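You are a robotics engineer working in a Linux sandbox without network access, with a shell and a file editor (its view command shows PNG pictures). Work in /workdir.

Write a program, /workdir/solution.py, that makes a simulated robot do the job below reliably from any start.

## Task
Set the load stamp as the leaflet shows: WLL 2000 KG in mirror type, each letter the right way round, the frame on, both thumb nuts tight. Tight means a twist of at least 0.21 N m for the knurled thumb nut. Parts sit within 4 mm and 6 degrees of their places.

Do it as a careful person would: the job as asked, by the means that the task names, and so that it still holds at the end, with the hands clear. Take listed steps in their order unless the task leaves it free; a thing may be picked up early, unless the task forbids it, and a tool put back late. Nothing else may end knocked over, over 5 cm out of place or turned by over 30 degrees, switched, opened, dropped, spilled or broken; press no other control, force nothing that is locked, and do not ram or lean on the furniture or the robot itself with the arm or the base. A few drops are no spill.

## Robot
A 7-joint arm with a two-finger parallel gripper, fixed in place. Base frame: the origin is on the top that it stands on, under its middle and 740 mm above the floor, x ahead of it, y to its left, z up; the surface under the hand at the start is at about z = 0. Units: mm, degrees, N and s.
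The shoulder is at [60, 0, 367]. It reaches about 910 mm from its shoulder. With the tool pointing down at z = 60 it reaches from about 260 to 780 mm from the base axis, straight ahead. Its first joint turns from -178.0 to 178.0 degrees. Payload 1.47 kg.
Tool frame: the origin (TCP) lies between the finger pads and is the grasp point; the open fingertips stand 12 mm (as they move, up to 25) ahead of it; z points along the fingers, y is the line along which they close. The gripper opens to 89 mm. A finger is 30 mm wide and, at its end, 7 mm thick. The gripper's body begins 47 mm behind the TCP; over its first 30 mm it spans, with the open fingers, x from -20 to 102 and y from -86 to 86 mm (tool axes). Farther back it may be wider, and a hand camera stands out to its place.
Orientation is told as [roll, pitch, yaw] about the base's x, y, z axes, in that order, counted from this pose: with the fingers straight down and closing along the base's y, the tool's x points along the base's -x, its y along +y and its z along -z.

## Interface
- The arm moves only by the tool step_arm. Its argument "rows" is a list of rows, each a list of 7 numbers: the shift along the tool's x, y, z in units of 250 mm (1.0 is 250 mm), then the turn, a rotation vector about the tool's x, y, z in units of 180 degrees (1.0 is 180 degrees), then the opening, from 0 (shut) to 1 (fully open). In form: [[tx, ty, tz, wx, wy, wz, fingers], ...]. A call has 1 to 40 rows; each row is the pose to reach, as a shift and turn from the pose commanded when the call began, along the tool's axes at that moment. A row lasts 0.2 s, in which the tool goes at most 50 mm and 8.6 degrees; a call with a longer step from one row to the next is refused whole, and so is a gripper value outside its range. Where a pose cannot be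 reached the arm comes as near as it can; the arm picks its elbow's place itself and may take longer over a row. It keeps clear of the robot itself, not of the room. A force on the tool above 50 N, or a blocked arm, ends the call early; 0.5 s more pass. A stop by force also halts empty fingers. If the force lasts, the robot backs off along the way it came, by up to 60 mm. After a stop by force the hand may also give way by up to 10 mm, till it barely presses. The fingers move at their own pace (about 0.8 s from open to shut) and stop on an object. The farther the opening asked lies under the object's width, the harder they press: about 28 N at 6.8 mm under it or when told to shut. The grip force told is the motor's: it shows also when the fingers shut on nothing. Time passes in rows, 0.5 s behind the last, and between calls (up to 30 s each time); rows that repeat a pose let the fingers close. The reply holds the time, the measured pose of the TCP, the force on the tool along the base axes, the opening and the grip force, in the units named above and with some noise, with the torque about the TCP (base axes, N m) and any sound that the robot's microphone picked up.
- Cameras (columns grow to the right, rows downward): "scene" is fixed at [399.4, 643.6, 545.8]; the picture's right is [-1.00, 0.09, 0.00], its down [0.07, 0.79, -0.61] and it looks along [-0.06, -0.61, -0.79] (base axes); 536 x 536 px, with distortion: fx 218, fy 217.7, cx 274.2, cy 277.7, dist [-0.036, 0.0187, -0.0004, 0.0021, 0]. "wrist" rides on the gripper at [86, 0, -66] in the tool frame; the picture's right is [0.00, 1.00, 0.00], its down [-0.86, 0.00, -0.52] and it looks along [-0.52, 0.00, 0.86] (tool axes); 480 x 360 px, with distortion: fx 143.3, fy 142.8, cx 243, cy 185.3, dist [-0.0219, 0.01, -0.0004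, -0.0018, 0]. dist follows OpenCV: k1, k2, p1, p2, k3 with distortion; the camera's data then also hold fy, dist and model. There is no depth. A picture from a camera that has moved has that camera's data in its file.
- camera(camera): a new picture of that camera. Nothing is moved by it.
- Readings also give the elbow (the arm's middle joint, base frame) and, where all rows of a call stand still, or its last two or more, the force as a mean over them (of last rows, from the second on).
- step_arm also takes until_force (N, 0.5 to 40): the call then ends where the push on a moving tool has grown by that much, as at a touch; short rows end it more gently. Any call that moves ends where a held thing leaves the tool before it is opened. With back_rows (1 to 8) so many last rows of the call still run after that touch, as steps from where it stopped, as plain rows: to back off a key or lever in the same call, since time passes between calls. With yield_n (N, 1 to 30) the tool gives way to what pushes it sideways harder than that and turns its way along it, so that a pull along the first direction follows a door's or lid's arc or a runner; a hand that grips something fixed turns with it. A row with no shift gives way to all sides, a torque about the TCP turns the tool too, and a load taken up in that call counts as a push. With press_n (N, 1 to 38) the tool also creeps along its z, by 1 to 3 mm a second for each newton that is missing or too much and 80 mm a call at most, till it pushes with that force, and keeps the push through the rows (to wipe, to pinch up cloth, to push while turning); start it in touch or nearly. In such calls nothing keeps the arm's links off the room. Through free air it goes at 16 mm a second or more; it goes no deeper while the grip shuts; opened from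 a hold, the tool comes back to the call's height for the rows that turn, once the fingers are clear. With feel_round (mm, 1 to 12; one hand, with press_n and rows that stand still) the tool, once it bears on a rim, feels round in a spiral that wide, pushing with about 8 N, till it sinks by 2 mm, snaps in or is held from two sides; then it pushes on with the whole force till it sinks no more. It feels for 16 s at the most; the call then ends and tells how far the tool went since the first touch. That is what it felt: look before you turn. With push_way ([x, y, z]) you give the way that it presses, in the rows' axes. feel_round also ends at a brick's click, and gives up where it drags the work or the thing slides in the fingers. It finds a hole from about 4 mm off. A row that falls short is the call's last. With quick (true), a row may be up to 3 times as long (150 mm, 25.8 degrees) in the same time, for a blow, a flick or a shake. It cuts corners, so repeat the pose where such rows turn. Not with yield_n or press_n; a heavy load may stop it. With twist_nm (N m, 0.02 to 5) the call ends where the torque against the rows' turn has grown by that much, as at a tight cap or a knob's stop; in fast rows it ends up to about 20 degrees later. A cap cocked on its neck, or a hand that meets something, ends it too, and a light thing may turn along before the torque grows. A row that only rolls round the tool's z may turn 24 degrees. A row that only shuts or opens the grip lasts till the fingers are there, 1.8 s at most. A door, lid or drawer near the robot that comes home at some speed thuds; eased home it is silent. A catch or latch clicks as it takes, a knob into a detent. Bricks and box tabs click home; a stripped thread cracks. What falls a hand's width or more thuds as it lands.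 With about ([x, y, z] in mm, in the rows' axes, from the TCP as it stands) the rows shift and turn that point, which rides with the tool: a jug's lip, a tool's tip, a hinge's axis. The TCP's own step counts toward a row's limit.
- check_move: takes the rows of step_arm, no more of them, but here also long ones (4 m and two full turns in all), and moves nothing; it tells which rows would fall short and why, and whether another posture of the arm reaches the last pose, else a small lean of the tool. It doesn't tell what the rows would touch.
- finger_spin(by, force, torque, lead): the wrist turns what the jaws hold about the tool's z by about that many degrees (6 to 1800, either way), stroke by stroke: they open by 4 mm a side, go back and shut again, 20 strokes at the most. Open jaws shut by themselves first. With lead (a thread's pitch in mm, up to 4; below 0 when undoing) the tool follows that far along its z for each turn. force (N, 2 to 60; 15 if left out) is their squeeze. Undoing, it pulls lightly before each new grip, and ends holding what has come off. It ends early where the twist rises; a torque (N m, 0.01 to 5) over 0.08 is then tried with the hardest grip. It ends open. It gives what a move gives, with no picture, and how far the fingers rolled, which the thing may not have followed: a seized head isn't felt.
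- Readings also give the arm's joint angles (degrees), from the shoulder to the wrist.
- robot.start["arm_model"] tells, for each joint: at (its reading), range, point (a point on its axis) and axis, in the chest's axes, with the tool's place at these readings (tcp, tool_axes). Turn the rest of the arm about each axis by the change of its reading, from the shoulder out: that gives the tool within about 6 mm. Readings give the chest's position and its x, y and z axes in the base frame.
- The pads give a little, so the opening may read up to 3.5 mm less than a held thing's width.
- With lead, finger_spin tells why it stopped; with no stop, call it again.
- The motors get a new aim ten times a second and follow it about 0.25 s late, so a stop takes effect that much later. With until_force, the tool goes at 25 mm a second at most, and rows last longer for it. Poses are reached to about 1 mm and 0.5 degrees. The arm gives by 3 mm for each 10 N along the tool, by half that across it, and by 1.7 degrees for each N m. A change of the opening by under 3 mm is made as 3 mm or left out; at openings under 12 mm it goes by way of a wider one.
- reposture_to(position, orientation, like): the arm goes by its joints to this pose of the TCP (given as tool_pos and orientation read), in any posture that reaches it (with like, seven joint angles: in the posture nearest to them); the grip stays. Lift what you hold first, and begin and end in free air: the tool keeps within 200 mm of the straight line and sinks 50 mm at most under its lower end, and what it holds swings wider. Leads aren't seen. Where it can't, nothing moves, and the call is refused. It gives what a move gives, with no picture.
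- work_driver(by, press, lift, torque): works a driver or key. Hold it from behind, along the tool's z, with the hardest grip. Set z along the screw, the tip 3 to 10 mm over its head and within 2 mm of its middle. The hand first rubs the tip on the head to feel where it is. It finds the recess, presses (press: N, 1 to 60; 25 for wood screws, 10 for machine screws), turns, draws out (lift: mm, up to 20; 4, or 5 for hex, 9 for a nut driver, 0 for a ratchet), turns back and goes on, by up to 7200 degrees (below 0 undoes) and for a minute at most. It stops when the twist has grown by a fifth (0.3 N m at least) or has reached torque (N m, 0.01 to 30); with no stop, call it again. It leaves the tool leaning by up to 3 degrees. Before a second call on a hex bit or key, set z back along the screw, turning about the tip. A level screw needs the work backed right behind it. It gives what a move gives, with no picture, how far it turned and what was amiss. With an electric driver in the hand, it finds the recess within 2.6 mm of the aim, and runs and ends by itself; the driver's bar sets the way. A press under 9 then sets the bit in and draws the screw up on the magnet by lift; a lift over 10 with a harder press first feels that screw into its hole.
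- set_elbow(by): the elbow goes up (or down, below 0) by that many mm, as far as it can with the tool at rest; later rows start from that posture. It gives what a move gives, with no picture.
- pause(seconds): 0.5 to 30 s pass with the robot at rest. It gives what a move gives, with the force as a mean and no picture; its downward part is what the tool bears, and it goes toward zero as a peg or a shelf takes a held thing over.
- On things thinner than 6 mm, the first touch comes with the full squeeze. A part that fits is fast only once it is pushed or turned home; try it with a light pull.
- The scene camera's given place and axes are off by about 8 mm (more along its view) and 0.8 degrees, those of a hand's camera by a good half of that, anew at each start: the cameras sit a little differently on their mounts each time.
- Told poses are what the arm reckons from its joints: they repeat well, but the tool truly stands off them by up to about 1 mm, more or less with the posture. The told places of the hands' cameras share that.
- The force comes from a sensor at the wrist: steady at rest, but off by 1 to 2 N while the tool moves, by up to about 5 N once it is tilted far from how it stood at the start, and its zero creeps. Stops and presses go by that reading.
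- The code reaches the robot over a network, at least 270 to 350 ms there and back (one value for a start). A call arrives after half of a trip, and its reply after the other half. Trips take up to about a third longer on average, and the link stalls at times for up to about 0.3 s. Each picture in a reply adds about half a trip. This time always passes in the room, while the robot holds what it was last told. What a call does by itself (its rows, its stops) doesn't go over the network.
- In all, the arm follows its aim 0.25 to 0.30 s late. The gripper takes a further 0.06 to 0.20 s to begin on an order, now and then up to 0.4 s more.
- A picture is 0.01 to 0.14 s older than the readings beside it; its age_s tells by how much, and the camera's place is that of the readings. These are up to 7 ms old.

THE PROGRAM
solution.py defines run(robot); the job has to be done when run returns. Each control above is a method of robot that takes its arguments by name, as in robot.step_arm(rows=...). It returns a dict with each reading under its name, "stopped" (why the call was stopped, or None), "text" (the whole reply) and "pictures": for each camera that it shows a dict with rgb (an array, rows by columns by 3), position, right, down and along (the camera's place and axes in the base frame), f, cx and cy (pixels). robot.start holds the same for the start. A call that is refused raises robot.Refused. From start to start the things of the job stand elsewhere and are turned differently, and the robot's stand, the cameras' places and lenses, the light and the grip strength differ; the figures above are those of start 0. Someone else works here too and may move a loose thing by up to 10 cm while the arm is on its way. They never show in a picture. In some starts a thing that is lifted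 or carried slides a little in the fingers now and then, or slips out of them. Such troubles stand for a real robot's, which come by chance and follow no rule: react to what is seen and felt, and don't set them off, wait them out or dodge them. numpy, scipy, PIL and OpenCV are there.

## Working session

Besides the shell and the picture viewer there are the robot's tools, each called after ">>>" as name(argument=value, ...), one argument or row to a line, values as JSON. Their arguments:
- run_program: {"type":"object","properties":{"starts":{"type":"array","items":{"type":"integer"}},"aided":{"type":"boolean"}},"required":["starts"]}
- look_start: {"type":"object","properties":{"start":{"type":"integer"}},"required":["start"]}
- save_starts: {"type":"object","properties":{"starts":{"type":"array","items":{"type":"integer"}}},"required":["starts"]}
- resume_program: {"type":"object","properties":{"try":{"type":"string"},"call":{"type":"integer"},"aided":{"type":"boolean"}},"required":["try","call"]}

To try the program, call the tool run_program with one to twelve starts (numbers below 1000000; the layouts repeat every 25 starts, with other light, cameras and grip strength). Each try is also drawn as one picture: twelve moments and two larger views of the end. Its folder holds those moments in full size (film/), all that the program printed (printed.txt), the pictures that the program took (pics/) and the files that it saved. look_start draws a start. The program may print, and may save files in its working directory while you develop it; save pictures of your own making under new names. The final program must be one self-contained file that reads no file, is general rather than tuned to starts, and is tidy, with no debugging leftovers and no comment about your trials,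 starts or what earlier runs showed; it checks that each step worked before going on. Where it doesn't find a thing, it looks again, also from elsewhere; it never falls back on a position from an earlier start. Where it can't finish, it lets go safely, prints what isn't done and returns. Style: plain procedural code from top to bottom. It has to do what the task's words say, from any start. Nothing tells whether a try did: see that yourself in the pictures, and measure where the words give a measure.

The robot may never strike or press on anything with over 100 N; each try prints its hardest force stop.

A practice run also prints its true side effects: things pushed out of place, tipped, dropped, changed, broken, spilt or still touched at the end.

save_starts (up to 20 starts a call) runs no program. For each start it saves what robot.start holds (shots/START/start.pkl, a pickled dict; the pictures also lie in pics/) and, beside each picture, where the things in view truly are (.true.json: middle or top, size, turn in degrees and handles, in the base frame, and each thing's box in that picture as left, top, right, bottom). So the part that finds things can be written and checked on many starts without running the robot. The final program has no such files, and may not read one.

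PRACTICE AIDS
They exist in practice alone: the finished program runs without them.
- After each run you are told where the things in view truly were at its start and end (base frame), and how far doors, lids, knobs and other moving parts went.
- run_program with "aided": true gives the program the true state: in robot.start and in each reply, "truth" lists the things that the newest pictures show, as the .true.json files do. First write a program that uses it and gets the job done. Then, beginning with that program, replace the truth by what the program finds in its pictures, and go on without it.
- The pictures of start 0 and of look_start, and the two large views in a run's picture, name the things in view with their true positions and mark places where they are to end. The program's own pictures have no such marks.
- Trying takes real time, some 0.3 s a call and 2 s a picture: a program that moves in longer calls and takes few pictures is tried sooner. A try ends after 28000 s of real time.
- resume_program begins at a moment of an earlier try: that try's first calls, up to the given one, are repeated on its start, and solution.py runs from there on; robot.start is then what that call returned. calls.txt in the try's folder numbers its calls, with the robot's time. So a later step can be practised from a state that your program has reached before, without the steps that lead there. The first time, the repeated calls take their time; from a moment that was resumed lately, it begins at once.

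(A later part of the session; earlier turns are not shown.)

```bash
cd /workdir && wc -l src/*.py dev/*.py && cat build.sh && ls runs 2>/dev/null | tail -30; ls
```

```text
   207 src/10_head.py
   226 src/20_arm.py
    79 src/30_look.py
    62 src/40_large.py
   134 src/45_edges.py
   161 src/50_small.py
   175 src/60_plan.py
   137 src/70_survey.py
   140 src/75_hands.py
   376 src/80_job.py
    23 dev/aid.py
    61 dev/base.py
    19 dev/cam.py
    21 dev/chaos.py
    49 dev/collect.py
    65 dev/dims1.py
    37 dev/e1.py
    72 dev/e2.py
     8 dev/e3.py
    14 dev/e4.py
    50 dev/log.py
    60 dev/main.py
    54 dev/off.py
     6 dev/truth.py
  2236 total
#!/bin/bash
cd /workdir; cat src/*.py "$@" > solution.py; python3 -m py_compile solution.py && wc -l solution.py
016_start0
016_start12
016_start3
016_start8
017_start0
018_start8
019_start8
020_start8
021_start0
021_start12
021_start3
021_start8
022_start10
022_start13
022_start2
022_start4
022_start5
022_start6
022_start7
022_start9
023_start9
024_start9
025_start1
025_start11
025_start14
025_start15
025_start16
025_start17
025_start18
025_start19
__pycache__
build.sh
dev
pics
runs
shots
solution.py
src
start0
tmp
```

```bash
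cd /workdir && cat src/10_head.py src/20_arm.py
```

```text
"""Sets the load stamp: WLL 2000 KG in mirror type, the frame on, both thumb nuts tight.

Units are mm, degrees and N. A pose is a 4 x 4 matrix in the base frame. A thing is a dict with its
kind and its pose. The holder's x runs along its pocket towards the W and its y along its handle.
A block's x runs along the line, its y towards the letter's head and its z from foot to face.
"""
import functools
import itertools
from types import SimpleNamespace

import cv2
import numpy as np
from scipy.ndimage import gaussian_filter1d
from scipy.optimize import least_squares
from scipy.spatial.transform import Rotation

X, Y, Z = np.eye(3)

# The line, in the order in which the leaflet sets it, and the sizes of the parts.
LINE = ["W", "L", "L", "blank", "2", "0", "0", "0", "KG"]
WIDTH = {"W": 26, "L": 16, "blank": 12, "2": 18, "0": 19, "KG": 32, "4": 20, "T": 22}
FLANGE, FLANGE_TOP, BODY, BODY_TOP, FACE, BLANK_TOP = 30, 7, 22, 28.5, 30.5, 22
HOLDER_TOP, POCKET_FLOOR, POCKET_END, STUD_AT, STUD_TOP = 22.3, 15, 89, 129, 44
FRAME_WIDTH, FRAME_THICK, RAIL, FRAME_SEAT, REST_TOP = 46, 5, 11.15, 23, 21
NUT_WIDTH, NUT_HEIGHT, NUT_PITCH, THREAD_TOP, NUT_SEAT = 28, 13, 1.25, 35.3, 28
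TIGHTEN_TO, TEST_TWIST = 0.35, 0.27  # N m; a nut is tight from 0.21 on
BOARD_TOP = 9
GAP = 16  # how far short of its place a block is let into the pocket
SYMMETRIC = ("0", "blank", "nut")
LARGE = ("board", "holder", "rest", "frame")

# The hand: its opening, and how far the fingertips stand ahead of the TCP at each opening.
WIDE, FINGER_WIDTH = 88.8, 30
TIP_AHEAD = ([0, 12, 22, 30, 46, 55, 70, WIDE], [25.0, 25.4, 25.2, 25.0, 23.6, 22.1, 18.5, 12.5])
DOWN = np.diag([-1.0, 1.0, -1.0, 1.0])

arm = SimpleNamespace()
world = SimpleNamespace()


class Trouble(Exception):
    """A step did not work out."""


# ---------------------------------------------------------------- geometry

def shift(*v):
    pose = np.eye(4)
    pose[:3, 3] = np.hstack(v)
    return pose


def turn(axis, degrees):
    pose = np.eye(4)
    pose[:3, :3] = Rotation.from_rotvec(np.asarray(axis, float) * degrees, degrees=True).as_matrix()
    return pose


def flat(x, y, yaw, z=0.0):
    return shift(x, y, z) @ turn(Z, yaw)


def inv(pose):
    return np.linalg.inv(pose)


def at(pose):
    return pose[..., :3, 3]


def apply(pose, points):
    return np.asarray(points, float) @ np.swapaxes(pose[..., :3, :3], -1, -2) + pose[..., None, :3, 3]


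def rotvec(pose):
    return Rotation.from_matrix(pose[..., :3, :3]).as_rotvec(degrees=True)


def yaw_of(pose):
    return np.degrees(np.arctan2(pose[1, 0], pose[0, 0]))


def lean_of(pose, up=Z):
    """Angle between the pose's z and the given direction."""
    return np.degrees(np.arccos(np.clip(pose[..., :3, 2] @ up, -1, 1)))


def length(v):
    return np.linalg.norm(v, axis=-1)


def unit(v):
    return v / np.maximum(length(v)[..., None], 1e-9)


def tip(opening):
    return np.interp(opening, *TIP_AHEAD)


# ---------------------------------------------------------------- what takes up room

def spans(*limits):
    """Boxes from rows of (x0, x1, y0, y1, z0, z1): their poses and half sizes."""
    limits = np.array(limits, float).reshape(-1, 3, 2)
    return np.array([shift(middle) for middle in limits.mean(2)]), np.ptp(limits, axis=2) / 2


def joined(*sets):
    return np.concatenate([s[0] for s in sets], -3), np.concatenate([s[1] for s in sets])


def moved(pose, boxes):
    return pose[..., None, :, :] @ boxes[0], boxes[1]


def top_of(kind):
    return {"blank": BLANK_TOP, "nut": NUT_HEIGHT, "frame": FRAME_THICK}.get(kind, FACE)


@functools.lru_cache(None)
def shape(kind):
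    """The boxes that a thing fills, in its own frame."""
    if kind in WIDTH:
        w = WIDTH[kind] / 2
        return spans((-w, w, -BODY / 2, BODY / 2, FLANGE_TOP, top_of(kind)),
                     (-w, w, -FLANGE / 2, FLANGE / 2, 0, FLANGE_TOP))
    if kind == "nut":
        core = spans((-13, 13, -13, 13, 0, NUT_HEIGHT))
        return joined(*[moved(turn(Z, a), (core[0], core[1] * [1.06, 0.45, 1])) for a in (0, 45, 90, 135)])
    if kind == "leaflet":
        sheet = moved(shift(0, -96, 0) @ turn(X, -25), spans((-212, 212, -3, 3, 0, 297)))
        return joined(sheet, spans((-212, 212, -30, 98, 0, 130), (-212, 212, 0, 70, 130, 210)))
    return spans(*{
        "holder": [(-150, 150, -28, 28, 0, HOLDER_TOP), (-5, 5, 28, 56, 5, 16), (-11, 11, 54, 126, 0, 22),
                   (-133, -125, -4, 4, 0, STUD_TOP), (125, 133, -4, 4, 0, STUD_TOP)],
        "frame": [(-146, 146, -FRAME_WIDTH / 2, FRAME_WIDTH / 2, 0, FRAME_THICK)],
        "rest": [(-135, 135, -30, 30, 0, 7), (-116, -100, -30, 30, 0, REST_TOP), (100, 116, -30, 30, 0, REST_TOP)],
        "board": [(-85, 85, -120, 120, 0, BOARD_TOP), (-85, 85, 111, 120, 0, 21)],
        "table": [(-2000, 2000, -2000, 2000, -500, 0)],
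        "stand": [(-139, 139, -122, 222, 70, 101), (-112, 112, -46, 46, 0, 70), (-46, 46, -112, 112, 0, 70),
                  (-92, 92, -92, 92, 0, 70), (-160, -60, 115, 215, 100, 1200), (-5, 125, -65, 65, 100, 420)],
    }[kind])


def fingers(opening):
    y, z = opening / 2, tip(opening)
    return spans((-15.5, 15.5, y, y + 8, z - 6, z), (-15.5, 15.5, -y - 8, -y, z - 6, z),
                 (-16, 16, y, y + 13, z - 40, z - 6), (-16, 16, -y - 13, -y, z - 40, z - 6))


def palm(opening):
    """The hand behind the fingers: links, body, camera, bracket and wrist."""
    y, z = opening / 2, tip(opening)
    return spans((-18, 18, -y - 22, y + 22, -60, z - 38), (-18, 18, -50 - 0.82 * y, 50 + 0.82 * y, -100, -47),
                 (-30, 30, -52, 52, -140, -47), (66, 108, -18, 18, -92, -52), (30, 80, -8, 8, -125, -70),
                 (-42, 42, -52, 52, -290, -140))


def known(*kinds):
    return [thing for thing in world.things if thing["kind"] in kinds]


def forget(thing):
    world.things = [other for other in world.things if other is not thing]
    world.last_seen = at(thing["pose"])


def tall_boxes():
    return joined(shape("stand"), *[moved(leaflet["pose"], shape("leaflet")) for leaflet in known("leaflet")])


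def obstacles(without=(), floor=None):
    """The boxes of everything known. The table counts as high as anything on it that may be unseen."""
    things = [t for t in world.things if not any(t is other for other in without)]
    table = moved(shift(0, 0, world.unseen if floor is None else floor), shape("table"))
    return joined(table, shape("stand"), *[moved(t["pose"], shape(t["kind"])) for t in things])


def clearance(boxes, others, enough=30.0):
    """For each set of boxes, its least gap to the other boxes, by separating axes."""
    poses, halves = boxes[0].reshape(-1, len(boxes[1]), 4, 4), boxes[1]
    middles = np.einsum("bji,nabj->nabi", others[0][:, :3, :3], at(poses)[:, :, None] - at(others[0]))
    rough = length(np.maximum(abs(middles) - others[1], 0)) - length(halves)[:, None]
    n, a, b = np.nonzero(rough < enough)
    if not len(n):
        return np.full(len(poses), enough)
    own = np.swapaxes(others[0][b, :3, :3], 1, 2) @ poses[n, a, :3, :3]
    edges = np.swapaxes(own, 1, 2)
    crossed = np.cross(np.eye(3)[None, :, None], edges[:, None]).reshape(-1, 9, 3)
    axes = np.concatenate([np.broadcast_to(np.eye(3), edges.shape), edges, unit(crossed)], 1)
    gaps = (abs(axes @ middles[n, a, b, :, None]) - abs(axes) @ others[1][b, :, None]
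            - abs(axes @ own) @ halves[a, :, None])[..., 0]
    gaps[:, 6:][length(crossed) < 1e-4] = -np.inf
    least = np.full(len(poses), enough)
    np.minimum.at(least, n, gaps.max(1))
    return least


def hidden(points, eyes, boxes):
    """Whether the boxes stand between each point and the eye that looks at it."""
    back, half = inv(boxes[0]), boxes[1][:, None] - 0.1
    starts = apply(back, np.reshape(points, (-1, 3)))
    ways = apply(back, np.broadcast_to(eyes, np.shape(points)).reshape(-1, 3)) - starts + 1e-9
    one, other = (-half - starts) / ways, (half - starts) / ways
    enter, leave = np.minimum(one, other).max(2), np.maximum(one, other).min(2)
    return (np.maximum(enter, 0) < np.minimum(leave, 1)).any(0).reshape(np.shape(points)[:-1])

# ---------------------------------------------------------------- the arm's joints

def learn_arm(robot):
    start, model = robot.start, robot.start["arm_model"]
    chest = shift(start["chest position"])
    chest[:3, :3] = np.transpose(start["chest axes"])
    arm.robot, arm.held, arm.opening, arm.failed = robot, None, WIDE, []
    arm.zero, arm.limits = np.array(model["at"]), np.array(model["range"])
    arm.axes = unit(np.array(model["axis"]) @ chest[:3, :3].T)
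    arm.points = apply(chest, model["point"])
    arm.tool = chest @ shift(model["tcp"])
    arm.tool[:3, :3] = Rotation.from_matrix(chest[:3, :3] @ np.transpose(model["tool_axes"])).as_matrix()
    note(start, True)


def forward(joints):
    """For rows of joint angles: the tool's poses, the joints' axes and points on them."""
    angles = np.radians(joints - arm.zero)[..., None, None]
    rot, pos = np.tile(np.eye(3), (len(joints), 1, 1)), np.zeros((len(joints), 3))
    axes, points = [], []
    for j in range(7):
        cross = np.cross(np.eye(3), arm.axes[j])
        axes.append(rot @ arm.axes[j])
        points.append(rot @ arm.points[j] + pos)
        rot = rot @ (np.eye(3) + np.sin(angles[:, j]) * cross + (1 - np.cos(angles[:, j])) * (cross @ cross))
        pos = points[-1] - rot @ arm.points[j]
    poses = np.tile(np.eye(4), (len(joints), 1, 1))
    poses[:, :3, :3], poses[:, :3, 3] = rot, pos
    return poses @ arm.tool, np.stack(axes, 1), np.stack(points, 1)


def solve_joints(goals, joints, rounds=30, settle=0.0):
    """Works rows of joint angles towards the goals; also tells which rows got there."""
    low, high = arm.limits[:, 0] + 7, arm.limits[:, 1] - 7
    low[3] = 36
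    joints = np.clip(joints, low, high)
    for k in range(rounds + 1):
        poses, axes, points = forward(joints)
        miss = np.hstack([(at(goals) - at(poses)) / 300, np.radians(rotvec(goals @ inv(poses)))])
        if k == rounds:
            return joints, length(miss) < 0.002
        jac = np.concatenate([np.cross(axes, at(poses)[:, None] - points) / 300, axes], 2)
        wish = -np.radians(joints) * [0, 0, 1, 0, 0.1, 0, 0.1] * (settle if k < rounds - 8 else 0)
        miss = miss * np.minimum(1, 0.5 / (length(miss)[:, None] + 1e-9)) - np.einsum("nj,njk->nk", wish, jac)
        jac = jac * np.where((joints <= low) | (joints >= high), 0.2, 1)[..., None]
        step = np.linalg.solve(np.swapaxes(jac, 1, 2) @ jac + 2e-4 * np.eye(6), miss[..., None])
        step = (jac @ step)[..., 0] + wish
        joints = np.clip(joints + np.degrees(np.clip(step, -0.5, 0.5)), low, high)


def limb(start, way, reach, radius):
    side = unit(np.cross(way, [0.02, 0.01, 1]))
    poses = np.tile(np.eye(4), (len(start), 1, 1, 1))
    poses[:, 0, :3] = np.stack([side, np.cross(way, side), way, start + way * reach / 2], 2)
    return poses, np.array([[radius, radius, reach / 2]])


def arm_room(joints, others):
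    """How far the wrist, forearm and elbow keep from the other boxes in each posture."""
    _, axes, points = forward(joints)
    forearm = limb(points[:, 4] + 42 * axes[:, 4], -axes[:, 4], 380, 50)
    elbow = limb(points[:, 3] - 90 * axes[:, 3], axes[:, 3], 180, 70)
    return clearance(joined(forearm, elbow), others)


def postures(goals, others):
    """The easiest clear posture for each tool pose, and its awkwardness (infinite if there is none)."""
    goals = np.array(goals).reshape(-1, 4, 4)
    if not len(goals):
        return np.zeros((0, 7)), np.zeros(0)
    wrists = at(goals) - 200 * goals[:, :3, 2] - arm.points[0]
    seeds = np.array([[0, 20, 0, 120, 0, 30, 0], [-40, 30, 50, 130, -60, 40, 0], [40, 30, -50, 130, 60, 40, 0],
                      [0, 20, 0, 140, 0, -40, 0], [0, 30, 0, 130, 100, 50, 0], [0, 30, 0, 130, -100, 50, 0]], float)
    joints = np.repeat(seeds[None], len(goals), 0)
    joints[..., 0] += np.degrees(np.arctan2(wrists[:, 1], wrists[:, 0]))[:, None]
    joints, goals = joints.reshape(-1, 7), np.repeat(goals, len(seeds), 0)
    rest = inv(forward(joints)[0]) @ goals
    joints[:, 6] = np.degrees(np.arctan2(rest[:, 1, 0] - rest[:, 0, 1], rest[:, 0, 0] + rest[:, 1, 1]))
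    joints, good = solve_joints(goals, joints, settle=0.2)
    cost = (joints / [1e3, 1e3, 50, 1e3, 90, 1e3, 250]) ** 2
    cost = cost.sum(1) + np.clip(2 - abs(joints[..., None] - arm.limits).min((1, 2)) / 10, 0, 2)
    cost += np.clip(3 - joints[:, 3] / 20, 0, 2) + sum(3 * (abs(joints - bad).max(1) < 25) for bad in arm.failed)
    good[good] = arm_room(joints[good], others) > 8
    cost = np.where(good, cost, np.inf).reshape(-1, len(seeds))
    return joints.reshape(-1, len(seeds), 7)[np.arange(len(cost)), cost.argmin(1)], cost.min(1)


# ---------------------------------------------------------------- moving

def note(reply, anew=False):
    """Takes in the readings of a reply, and keeps the pose that is commanded in step with them."""
    arm.reply = reply
    arm.joints = np.array(reply["joint angles"], float)
    arm.pose = shift(reply["tool_pos"])
    arm.pose[:3, :3] = Rotation.from_euler("xyz", reply["orientation"], degrees=True).as_matrix()
    arm.pose = arm.pose @ DOWN
    arm.force = np.array(reply.get("mean force", reply["wrist_force"]), float)
    if anew:
        arm.aim = arm.pose.copy()
    if arm.held:
        arm.held["pose"] = arm.pose @ inv(arm.hold)
    return reply


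def check_hold():
    if arm.held and abs(arm.reply["opening"] - arm.width) > 4:
        raise Trouble(f"the {arm.held['kind']} has slipped in the fingers")


def rows_to(poses, pace, spin=8.0):
    """Rows that lead through the poses in steps of at most pace mm and spin degrees."""
    rows, last = [], arm.aim
    for pose in poses:
        way, swing = at(pose) - at(last), rotvec(pose @ inv(last))
        count = int(max(1, np.ceil(length(way) / pace), np.ceil(length(swing) / spin)))
        for part in np.arange(1, count + 1) / count:
            step = turn(swing, part) @ last
            step[:3, 3] = at(last) + part * way
            step = inv(arm.aim) @ step
            rows.append([*(at(step) / 250).tolist(), *(rotvec(step) / 180).tolist(), arm.opening / WIDE])
        last = pose
    return rows


def move(*poses, pace=30.0, spin=8.0, rest=0, **how):
    """Moves the tool in straight lines through the poses; tells whether a touch or twist, if asked for, ended it."""
    rows = rows_to(poses, pace, spin)
    if len(rows) + rest > 40:
        rows = rows_to(poses, pace * len(rows) / (39 - rest - len(poses)), 8.0)
    reply = arm.robot.step_arm(rows=rows + rows[-1:] * rest, **how)
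    arm.aim = poses[-1].copy()
    miss = length(at(arm.aim) - reply["tool_pos"])
    note(reply, bool(reply["stopped"]) or miss > 1.4)
    check_hold()
    if (reply["stopped"] and not how) or (miss > 6 and not reply["stopped"] and "press_n" not in how):
        raise Trouble(f"a move ended early ({reply['stopped']})")
    return bool(reply["stopped"])


def touch(goal, force, expected, pace=2.0):
    """Moves slowly towards a pose till something resists, and tries again if that is farther off than expected."""
    for _ in range(2):
        if not move(goal, pace=pace, until_force=force) or length(at(goal) - at(arm.pose)) < expected:
            break
    return length(at(goal) - at(arm.pose))


def grip(opening):
    arm.opening = float(np.clip(opening, 0, WIDE))
    move(arm.aim, rest=2)
    return arm.reply["opening"]


def load_boxes():
    """The hand and what it holds, in the tool's frame."""
    width = arm.reply["opening"]
    boxes = joined(fingers(width), palm(width))
    return joined(boxes, moved(inv(arm.hold), shape(arm.held["kind"]))) if arm.held else boxes


def way_is_clear(stations, others, margin):
    """Whether the joints can run straight through these postures with room to spare."""
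    joints = np.vstack([np.linspace(a, b, int(abs(b - a).max() / 2.5) + 2) for a, b in zip(stations, stations[1:])])
    poses = forward(joints)[0]
    room = np.minimum(clearance(moved(poses, load_boxes()), others), arm_room(joints, others))
    from_ends = np.minimum(abs(joints - joints[0]).max(1) / 2 + room[0], abs(joints - joints[-1]).max(1) / 2 + room[-1])
    return bool(room[-1] > 0 and (room >= np.minimum(margin, from_ends - 3)).all())


def hops(first, last):
    """Splits a run of the joints into pieces along which the tool keeps near a straight line."""
    path = at(forward(np.linspace(first, last, 9))[0])
    bulge = length(path - np.linspace(path[0], path[-1], 9)).max()
    if bulge < 130 and path[:, 2].min() > min(path[0, 2], path[-1, 2]) - 30 and abs(last - first).max() < 170:
        return [last]
    return hops(first, (first + last) / 2) + hops((first + last) / 2, last)


def way_to(joints):
    """The postures along the lowest clear way to the given one; None if there is no such way."""
    others = obstacles([arm.held])
    for margin, tuck, rise in itertools.product((22, 6), (0, 0.35, 0.7, 1), (0, 40, 100, 180, 280)):
        ends = np.array([arm.joints, joints])
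        if rise:
            ends = solve_joints(shift(0, 0, rise) @ forward(ends)[0], ends, 12)[0]
        tucked = ends + tuck * ([0, -15, 0, 115, 0, 80, 0] - ends) * [0, 1, 1, 1, 1, 1, 0]
        stations = [arm.joints, ends[0], tucked[0], tucked[1], ends[1], joints]
        stations = [a for a, b in zip(stations, stations[1:]) if abs(a - b).max() > 0.01] + [joints]
        if len(stations) == 1 or way_is_clear(stations, others, margin):
            return [stop for a, b in zip(stations, stations[1:]) for stop in hops(a, b)] or [joints]
    return None


def swing_to(pose, joints, halvings=3):
    """Takes the arm by its joints to a pose, in shorter hops if a long one is refused; tells whether it got there."""
    angles = Rotation.from_matrix((pose @ DOWN)[:3, :3]).as_euler("xyz", degrees=True)
    try:
        note(arm.robot.reposture_to(position=at(pose).tolist(), orientation=angles.tolist(), like=joints.tolist()), True)
    except arm.robot.Refused:
        half = (arm.joints + joints) / 2
        return halvings and swing_to(forward(half[None])[0][0], half, halvings - 1) and swing_to(pose, joints, halvings - 1)
    check_hold()
    if arm.reply["stopped"] or length(at(arm.pose) - at(pose)) > 8:
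        arm.failed.append(joints)
        raise Trouble(f"a move ended early ({arm.reply['stopped']})")
    return True


def try_travel(goal, joints):
    """Takes the tool through free air to a pose, in a posture like the given one; tells whether it got there."""
    (joints,), (reached,) = solve_joints(goal[None], joints[None], 15)
    stops = way_to(joints) if reached else None
    if stops and all(swing_to(goal if stop is stops[-1] else forward(stop[None])[0][0], stop) for stop in stops):
        return True
    arm.failed.append(joints)
    return False


def travel(goal, joints=None):
    """Takes the tool through free air to a pose, in a posture like the given one if possible."""
    for attempt in range(3):
        if attempt or joints is None:
            joints = postures(goal, obstacles([arm.held]))[0][0]
        if try_travel(goal, joints):
            return
    raise Trouble("no clear way leads to a pose")
```

```bash
cd /workdir && cat src/80_job.py
```

```text
# ---------------------------------------------------------------- setting the line

def on_holder(x, z):
    return world.holder["pose"] @ shift(x, 0, z)


def slot(n):
    """How far along the holder the middle of the line's nth block belongs."""
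    return POCKET_END - sum(WIDTH[kind] for kind in LINE[:n]) - WIDTH[LINE[n]] / 2


def move_holder(pose):
    """Takes a new pose for the holder, and so for all that is set on it."""
    change = pose @ inv(world.holder["pose"])
    for thing in world.things:
        if thing.get("set") or thing is world.holder:
            thing["pose"] = change @ thing["pose"]


def holder_face():
    """What shows the holder's place: its own top, or the frame once that covers it."""
    return world.frame if world.frame.get("set") else world.holder


def holder_stays():
    """Whether a new picture shows the holder where it was."""
    view, face = snap(), holder_face()
    which, pixels, normals = find_edges(view, face, 3, obstacles([face], 0))
    expected = project(view, apply(face["pose"], outline(face["kind"])[0][which]))[0]
    agreeing = abs(((pixels - expected) * normals).sum(1)) < 1.3
    return agreeing.sum() > max(15, 0.6 * len(which))


def measure_holder():
    """Looks at the holder from both ends, after seeking it from higher up if it is not where it was."""
    face = holder_face()
    for _ in range(3):
        before, views = face["pose"], look_down(world.holder["pose"], [(-90, 0), (90, 0)], 190)
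        agreeing = fit_edges([face], views, (8, 4, 2, 1.5), (3, 3, 0, 0, 0, 2))
        change, face["pose"] = face["pose"] @ inv(before), before
        if agreeing > 110:
            return move_holder(change @ world.holder["pose"])
        views = look_down(world.holder["pose"], [(-120, 0), (120, 0)], 330)
        found, share = match_patches("stamp" if face is world.frame else "holder", views, at(before), 200, HOLDER_TOP)
        move_holder(found if share > 0.4 else world.holder["pose"])
    raise Trouble("the holder is not to be seen")


def block_at_hand(kind, place):
    """A standing block of the kind and a grasp for setting it; blocks that lie or stand badly are shifted first."""
    for _ in range(8):
        if not loose(kind):
            search(kind)
        options = [(block, setting_grasp(block, place)) for block in loose(kind)]
        block, grasp = min(options, key=lambda option: option[1]["cost"] if option[1] else np.inf)
        if (grasp and grasp["cost"] < 9) or not any(shift_block(block) for block, _ in options):
            break
    if not grasp:
        raise Trouble(f"the fingers cannot get at the {kind}")
    return block, grasp


def in_pocket(block):
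    """Whether a block stands square in the pocket, the right way round."""
    pose = inv(world.holder["pose"]) @ block["pose"]
    turned = min(abs(yaw_of(pose)), 180 - abs(yaw_of(pose)) if block["kind"] in SYMMETRIC else 180)
    return turned < 8 and lean_of(pose) < 6 and (abs(at(pose) - POCKET_FLOOR * Z) < (POCKET_END, 2.5, 3)).all()


def carry_over(x, z, yaw=0, joints=None):
    """Takes the held thing to above a place on the holder, makes sure that the holder is still there, and tells the place."""
    travel(on_holder(x, z + 65) @ turn(Z, yaw) @ arm.hold, joints)
    if not holder_stays():
        measure_holder()
        travel(on_holder(x, z + 65) @ turn(Z, yaw) @ arm.hold, joints)
    return on_holder(x, z) @ turn(Z, yaw)


def leave_in_pocket(x, spiral):
    """Lets the held block go in the pocket, feeling it in if it bears high. In doubt, it is looked at."""
    block, place = arm.held, on_holder(x, POCKET_FLOOR)
    doubt = not feel_into(place, 3.5, 8, spiral)
    release(place)
    move(shift(0, 0, 55) @ arm.aim)
    if doubt:
        confirm(block)


def bring_block(kind, x):
    """Lets a block into the pocket at x, where there is room for the fingers."""
    block, grasp = block_at_hand(kind, on_holder(x, POCKET_FLOOR))
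    pick_up(block, grasp)
    if lower_onto(carry_over(x, POCKET_FLOOR), expected=17) > 19:
        raise Trouble(f"something is in the way of the {kind}")
    leave_in_pocket(x, 3)
    return block


def bring_last_block(kind, x):
    """Stands the block on the holder's end, takes it anew by its rear, slides it up to the line and presses it in."""
    stage = -POCKET_END - 11
    block, grasp = block_at_hand(kind, on_holder(stage, HOLDER_TOP))
    pick_up(block, grasp)
    if lower_onto(carry_over(stage, HOLDER_TOP)) > 14:
        raise Trouble(f"something is in the way of the {kind}")
    release(on_holder(stage, HOLDER_TOP))
    hold = shift(-5, 0, 11 + tip(BODY)) @ shift(-at(grasp["hold"])) @ grasp["hold"]
    move(block["pose"] @ hold)
    arm.width = grip(0)
    arm.held, arm.hold = block, hold
    move(shift(0, 0, 2) @ arm.aim)
    touch(on_holder(x + 8, HOLDER_TOP + 2) @ hold, 2.5, 15)
    touch(shift(0, 0, POCKET_FLOOR - HOLDER_TOP - 5) @ arm.aim, 5, 5)
    leave_in_pocket(x, 2)
    return block


def push_home(block, x):
    """Pushes a block along the pocket with the shut fingers; tells whether it met the one before it at x."""
    start = apply(inv(world.holder["pose"]), [at(block["pose"])])[0, 0] - 8
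    behind = shift(-WIDTH[block["kind"]] / 2 - FINGER_WIDTH / 2, 0, HOLDER_TOP + 2.5 + tip(0))
    hands = np.array([behind @ DOWN, behind @ turn(Z, 180) @ DOWN])
    best, joints = easiest(on_holder(start, 0) @ hands)
    hand = hands[best]
    grip(0)
    travel(on_holder(start, 35) @ hand, joints)
    if touch(on_holder(start, 0) @ hand, 6, 2, pace=6) > 2:
        closed = False
    else:
        closed = abs(touch(on_holder(x + 5, 0) @ hand, 4, 7.5) - 5) < 2.5
    back = shift(-8 * world.holder["pose"][:3, 0]) @ arm.aim
    move(back, shift(0, 0, 60) @ back)
    return closed


def set_block(n):
    """Sets the nth block of the line, closed up to the one before it, and checks it."""
    kind, x, last = LINE[n], slot(n), n == len(LINE) - 1
    block = next(filter(in_pocket, loose(kind)), None) or (bring_last_block(kind, x) if last else bring_block(kind, x - GAP))
    closed = last or push_home(block, x)
    block["pose"] = on_holder(x, POCKET_FLOOR)
    grip(WIDE)
    if not (closed and is_there(block)):
        confirm(block)
    block["set"] = True


# ---------------------------------------------------------------- the frame

def measure_frame(pose, reaches, give):
    """Fits the frame, from this pose on, to pictures of its ends from both sides; tells whether they show it."""
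    views = [view for x, y in ((-80, -70), (-80, 70), (80, 70), (80, -70))
             for view in look(at(pose @ shift(x, 0, 0)), at(pose @ shift(x, y, 0)) + 150 * Z)]
    world.frame["pose"] = pose
    return fit_edges([world.frame], views, reaches, give) > 150


def find_frame():
    """Finds the frame, however it lies: first round the place where it was, then in a wider ring."""
    frame, views = world.frame, []
    around = shift(at(frame["pose"])[:2], 0)
    for spots in ([(0, 0)], [(-170, -170), (170, -170), (170, 170), (-170, 170)]):
        views += look_down(around, spots, 330)
        pose, share = match_patches("frame", views, at(around), 300, REST_TOP, range(0, 180, 3))
        if share > 0.35 and measure_frame(shift(0, 0, 16) @ pose, (20, 14, 10, 6, 4, 2, 1.5), (9, 9, 12, 4, 4, 5)):
            sunk = -apply(frame["pose"], oblong(146, FRAME_WIDTH / 2, 0))[:, 2].min()
            frame["pose"] = shift(0, 0, max(0, sunk)) @ frame["pose"]
            world.things.append(frame)
            return
    raise Trouble("the frame is not to be found")


def frame_offsets():
    """How far the frame's holes are from their seats at the most: sideways and in height."""
    holes = apply(inv(on_holder(0, FRAME_SEAT)) @ world.frame["pose"], [(STUD_AT, 0, 0), (-STUD_AT, 0, 0)])
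    offsets = abs(holes) - STUD_AT * X
    return length(offsets[:, :2]).max(), offsets[:, 2].max()


def frame_is_seated():
    """Whether new pictures show the frame lying flat on the holder, over the studs."""
    forget(world.frame)
    grip(WIDE)
    if not measure_frame(on_holder(0, FRAME_SEAT), (6, 4, 2, 1.5), (2, 2, 4, 0, 2, 1)) or max(frame_offsets()) > 3:
        return False
    world.frame.update(pose=on_holder(0, FRAME_SEAT), set=True)
    world.things.append(world.frame)
    return True


def press_frame_down():
    """Presses on both ends of the frame with the shut fingers, between the window and the stud."""
    grip(0)
    for x in (108, -108):
        goals = on_holder(x, FRAME_SEAT + FRAME_THICK + tip(0)) @ np.array([turn(Z, 90), turn(Z, -90)]) @ DOWN
        best, joints = easiest(goals)
        travel(shift(0, 0, 60) @ goals[best], joints)
        touch(shift(0, 0, -4) @ goals[best], 10, 5)
        move(shift(0, 0, 60) @ goals[best])


def measure_frame_in_hand():
    frame = arm.held
    agreeing = fit_edges([frame], [snap()], (20, 14, 9, 5, 2, 1.5), (6, 0, 4, 0, 5, 0), shift(-at(arm.pose)) @ arm.pose)
    if agreeing < 25:
        raise Trouble("the frame does not sit square in the fingers")
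    arm.hold = inv(frame["pose"]) @ arm.pose


def frame_grasps(width, rails, rolls):
    """Grasps across the whole frame or across one of its rails, the best first."""
    options = list(itertools.product(rails, rolls, (0, 180), (0, -15, 15, -25, 25), (0, -15, 15, -35, 35), (-4, -1, 1.7)))
    holds = np.array([shift(0, rail, 0) @ turn(X, roll) @ turn(Z, flip) @ hold_from_above(side, low, tilt, width)
                      for rail, roll, flip, tilt, side, low in options])
    costs = np.array([(abs(roll) + abs(tilt) + abs(side)) / 6 + low for _, roll, _, tilt, side, low in options])
    return best_grasps(world.frame, holds, width, costs, np.arange(len(holds)) // 3)


def take_frame():
    """Takes the frame across its width; where there is no room for that, it is first shifted by a rail."""
    if not frame_grasps(FRAME_WIDTH, [0], [0]):
        rail = (FRAME_WIDTH - RAIL) / 2
        for grasp in frame_grasps(RAIL, (-rail, rail), (0, -20, 20, -40, 40))[:1]:
            pick_up(world.frame, grasp, 4)
            put_aside()
            find_frame()
    for grasp in frame_grasps(FRAME_WIDTH, [0], [0]):
        return pick_up(world.frame, grasp)
    raise Trouble("the fingers cannot get at the frame")


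def lower_frame():
    """Lowers the held frame over the studs and the line, and lets it go once it is down."""
    seat, joints = either_way_round(on_holder(0, FRAME_SEAT))
    travel(shift(0, 0, 60) @ seat @ arm.hold, joints)
    measure_frame_in_hand()
    for along, yaw in ((0, 0), (0, 0.4), (0, -0.4), (1.5, 0), (-1.5, 0), (0, 0.9), (0, -0.9)):
        aimed = seat @ flat(along, 0, yaw)
        move(shift(0, 0, 34) @ aimed @ arm.hold, rest=1, until_force=15)
        measure_frame_in_hand()
        move(shift(0, 0, 26) @ aimed @ arm.hold, rest=1, until_force=6)
        touch(aimed @ arm.hold, 4, 25)
        if feel_into(seat, 7, 8, 2):
            touch(shift(0, 0, -height_over(seat) - 1) @ arm.aim, 5, 9)
            release(seat)
            return move(shift(0, 0, 70) @ arm.aim)
    raise Trouble("the frame does not go onto the studs")


def put_frame_on():
    grip(WIDE)
    if not known("frame"):
        find_frame()
    aside, above = frame_offsets()
    if aside > 60:
        measure_holder()
    if aside > 3 or above > STUD_TOP - FRAME_SEAT - 3:
        take_frame()
        lower_frame()
    if not frame_is_seated():
        press_frame_down()
        if not frame_is_seated():
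            raise Trouble("the frame is not seated")


# ---------------------------------------------------------------- the nuts

def over_stud(x, z, hold):
    """The easiest clear turn for a nut in this hold to sit on the stud, and the arm's posture for it."""
    goals = np.array([on_holder(x, z) @ turn(Z, yaw) @ hold for yaw in range(0, 360, 30)])
    room = hand_room(goals, NUT_WIDTH, NUT_WIDTH + 12, obstacles(known("nut"), 0))
    best, joints = easiest(goals, np.where(room > 1, 0, np.inf))
    return 30 * best, joints


def take_nut(x):
    if not loose("nut"):
        search("nut")
    options = list(itertools.product(range(0, 360, 20), (0, -20, 20), (0, -4, 4), (2.5, 6)))
    holds = np.array([turn(Z, yaw) @ hold_from_above(side, low, tilt, NUT_WIDTH) for yaw, tilt, side, low in options])
    costs = np.array([abs(tilt) / 10 + abs(side) / 4 + low / 5 for _, tilt, side, low in options])
    for nut in sorted(loose("nut"), key=lambda nut: length(at(nut["pose"]) - at(on_holder(x, 0)))):
        for grasp in best_grasps(nut, holds, NUT_WIDTH, costs, np.arange(len(holds)) // 6):
            return pick_up(nut, grasp)
    raise Trouble("the fingers cannot get at a nut")


def put_nut_on(x):
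    """Lets a nut down over the stud at x, to where the thread begins."""
    take_nut(x)
    nut, place = arm.held, carry_over(x, THREAD_TOP, *over_stud(x, THREAD_TOP, arm.hold))
    lower_onto(place, expected=17)
    if not feel_into(place, 4, 6, 4):
        raise Trouble("the nut does not go onto the stud")
    release(place)
    nut["set"] = True
    move(shift(0, 0, 50) @ arm.aim)
    return nut


def run_nut_down(nut, x):
    """Turns the nut on till it resists, then tries it with a firm grip; tells whether it stood that twist."""
    hold = hold_from_above(0, 4, 0, NUT_WIDTH)
    yaw, joints = over_stud(x, at(nut["pose"])[2], hold)
    goal = on_holder(x, at(nut["pose"])[2]) @ turn(Z, yaw) @ hold
    grip(NUT_WIDTH + 12)
    travel(shift(0, 0, 45) @ goal, joints)
    if touch(goal, 6, 3, pace=5) > 3 or abs(grip(0) - NUT_WIDTH) > 3.5:
        grip(NUT_WIDTH + 12)
        forget(nut)
        raise Trouble("the nut is not on its stud")
    stood = False
    for _ in range(8):
        top = at(arm.pose)[2]
        note(arm.robot.finger_spin(by=1080, force=25, torque=TIGHTEN_TO, lead=NUT_PITCH), True)
        nut["pose"] = on_holder(x, max(NUT_SEAT, at(nut["pose"])[2] - top + at(arm.pose)[2]))
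        arm.opening, resisted = arm.reply["opening"], arm.reply["stopped"]
        move(nut["pose"] @ turn(Z, yaw_of(inv(nut["pose"]) @ arm.aim @ inv(hold))) @ hold, until_force=6)
        if resisted:
            grip(0)
            move(arm.aim @ turn(Z, 10), spin=0.5, twist_nm=TEST_TWIST)
            stood = "torque" in (arm.reply["stopped"] or "")
            grip(NUT_WIDTH + 12)
        if stood:
            break
    move(shift(0, 0, 60) @ arm.aim)
    return stood


def nut_is_down(nut, x):
    """Whether new pictures show the nut down on the frame."""
    grip(WIDE)
    views = look_round(at(on_holder(x, NUT_SEAT + 6)))
    agreeing = fit_edges([nut], views, (5, 3, 1.5), (2, 2, 6, 0, 0, 0))
    return agreeing > 30 and length(at(nut["pose"]) - at(on_holder(x, NUT_SEAT))) < 3


def fasten(x):
    """Puts a nut on the stud at x, unless one is there, and tightens it."""
    there = [nut for nut in known("nut") if nut.get("set") and length((at(nut["pose"]) - at(on_holder(x, 0)))[:2]) < 10]
    nut = there[0] if there else put_nut_on(x)
    if not run_nut_down(nut, x):
        raise Trouble("the nut does not come tight")
    if not nut_is_down(nut, x):
        raise Trouble("the nut is not down on the frame")


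# ---------------------------------------------------------------- the job

STEPS = [("finding the parts", survey),
         *[(f"setting block {n + 1} ({kind})", set_block, n) for n, kind in enumerate(LINE)],
         ("putting the frame on", put_frame_on),
         ("tightening the first nut", fasten, STUD_AT),
         ("tightening the second nut", fasten, -STUD_AT)]


def insist(name, step, *arguments):
    """Does a step; after a trouble it frees the hand and begins the step again. Tells whether the step was done."""
    for attempt in range(10):
        try:
            if attempt:
                let_go()
            step(*arguments)
            return True
        except Exception as trouble:
            print(f"Trouble in {name}: {trouble}.")
    return False


def run(robot):
    learn_arm(robot)
    world.lens_in_hand = inv(arm.pose) @ view_of(robot.start["pictures"]["wrist"]).told
    left = list(itertools.dropwhile(lambda step: insist(*step), STEPS))
    insist("clearing the hand", let_go)
    print("Not done: " + ", ".join(step[0] for step in left) + "." if left else "The stamp is set and both nuts are tight.")
```

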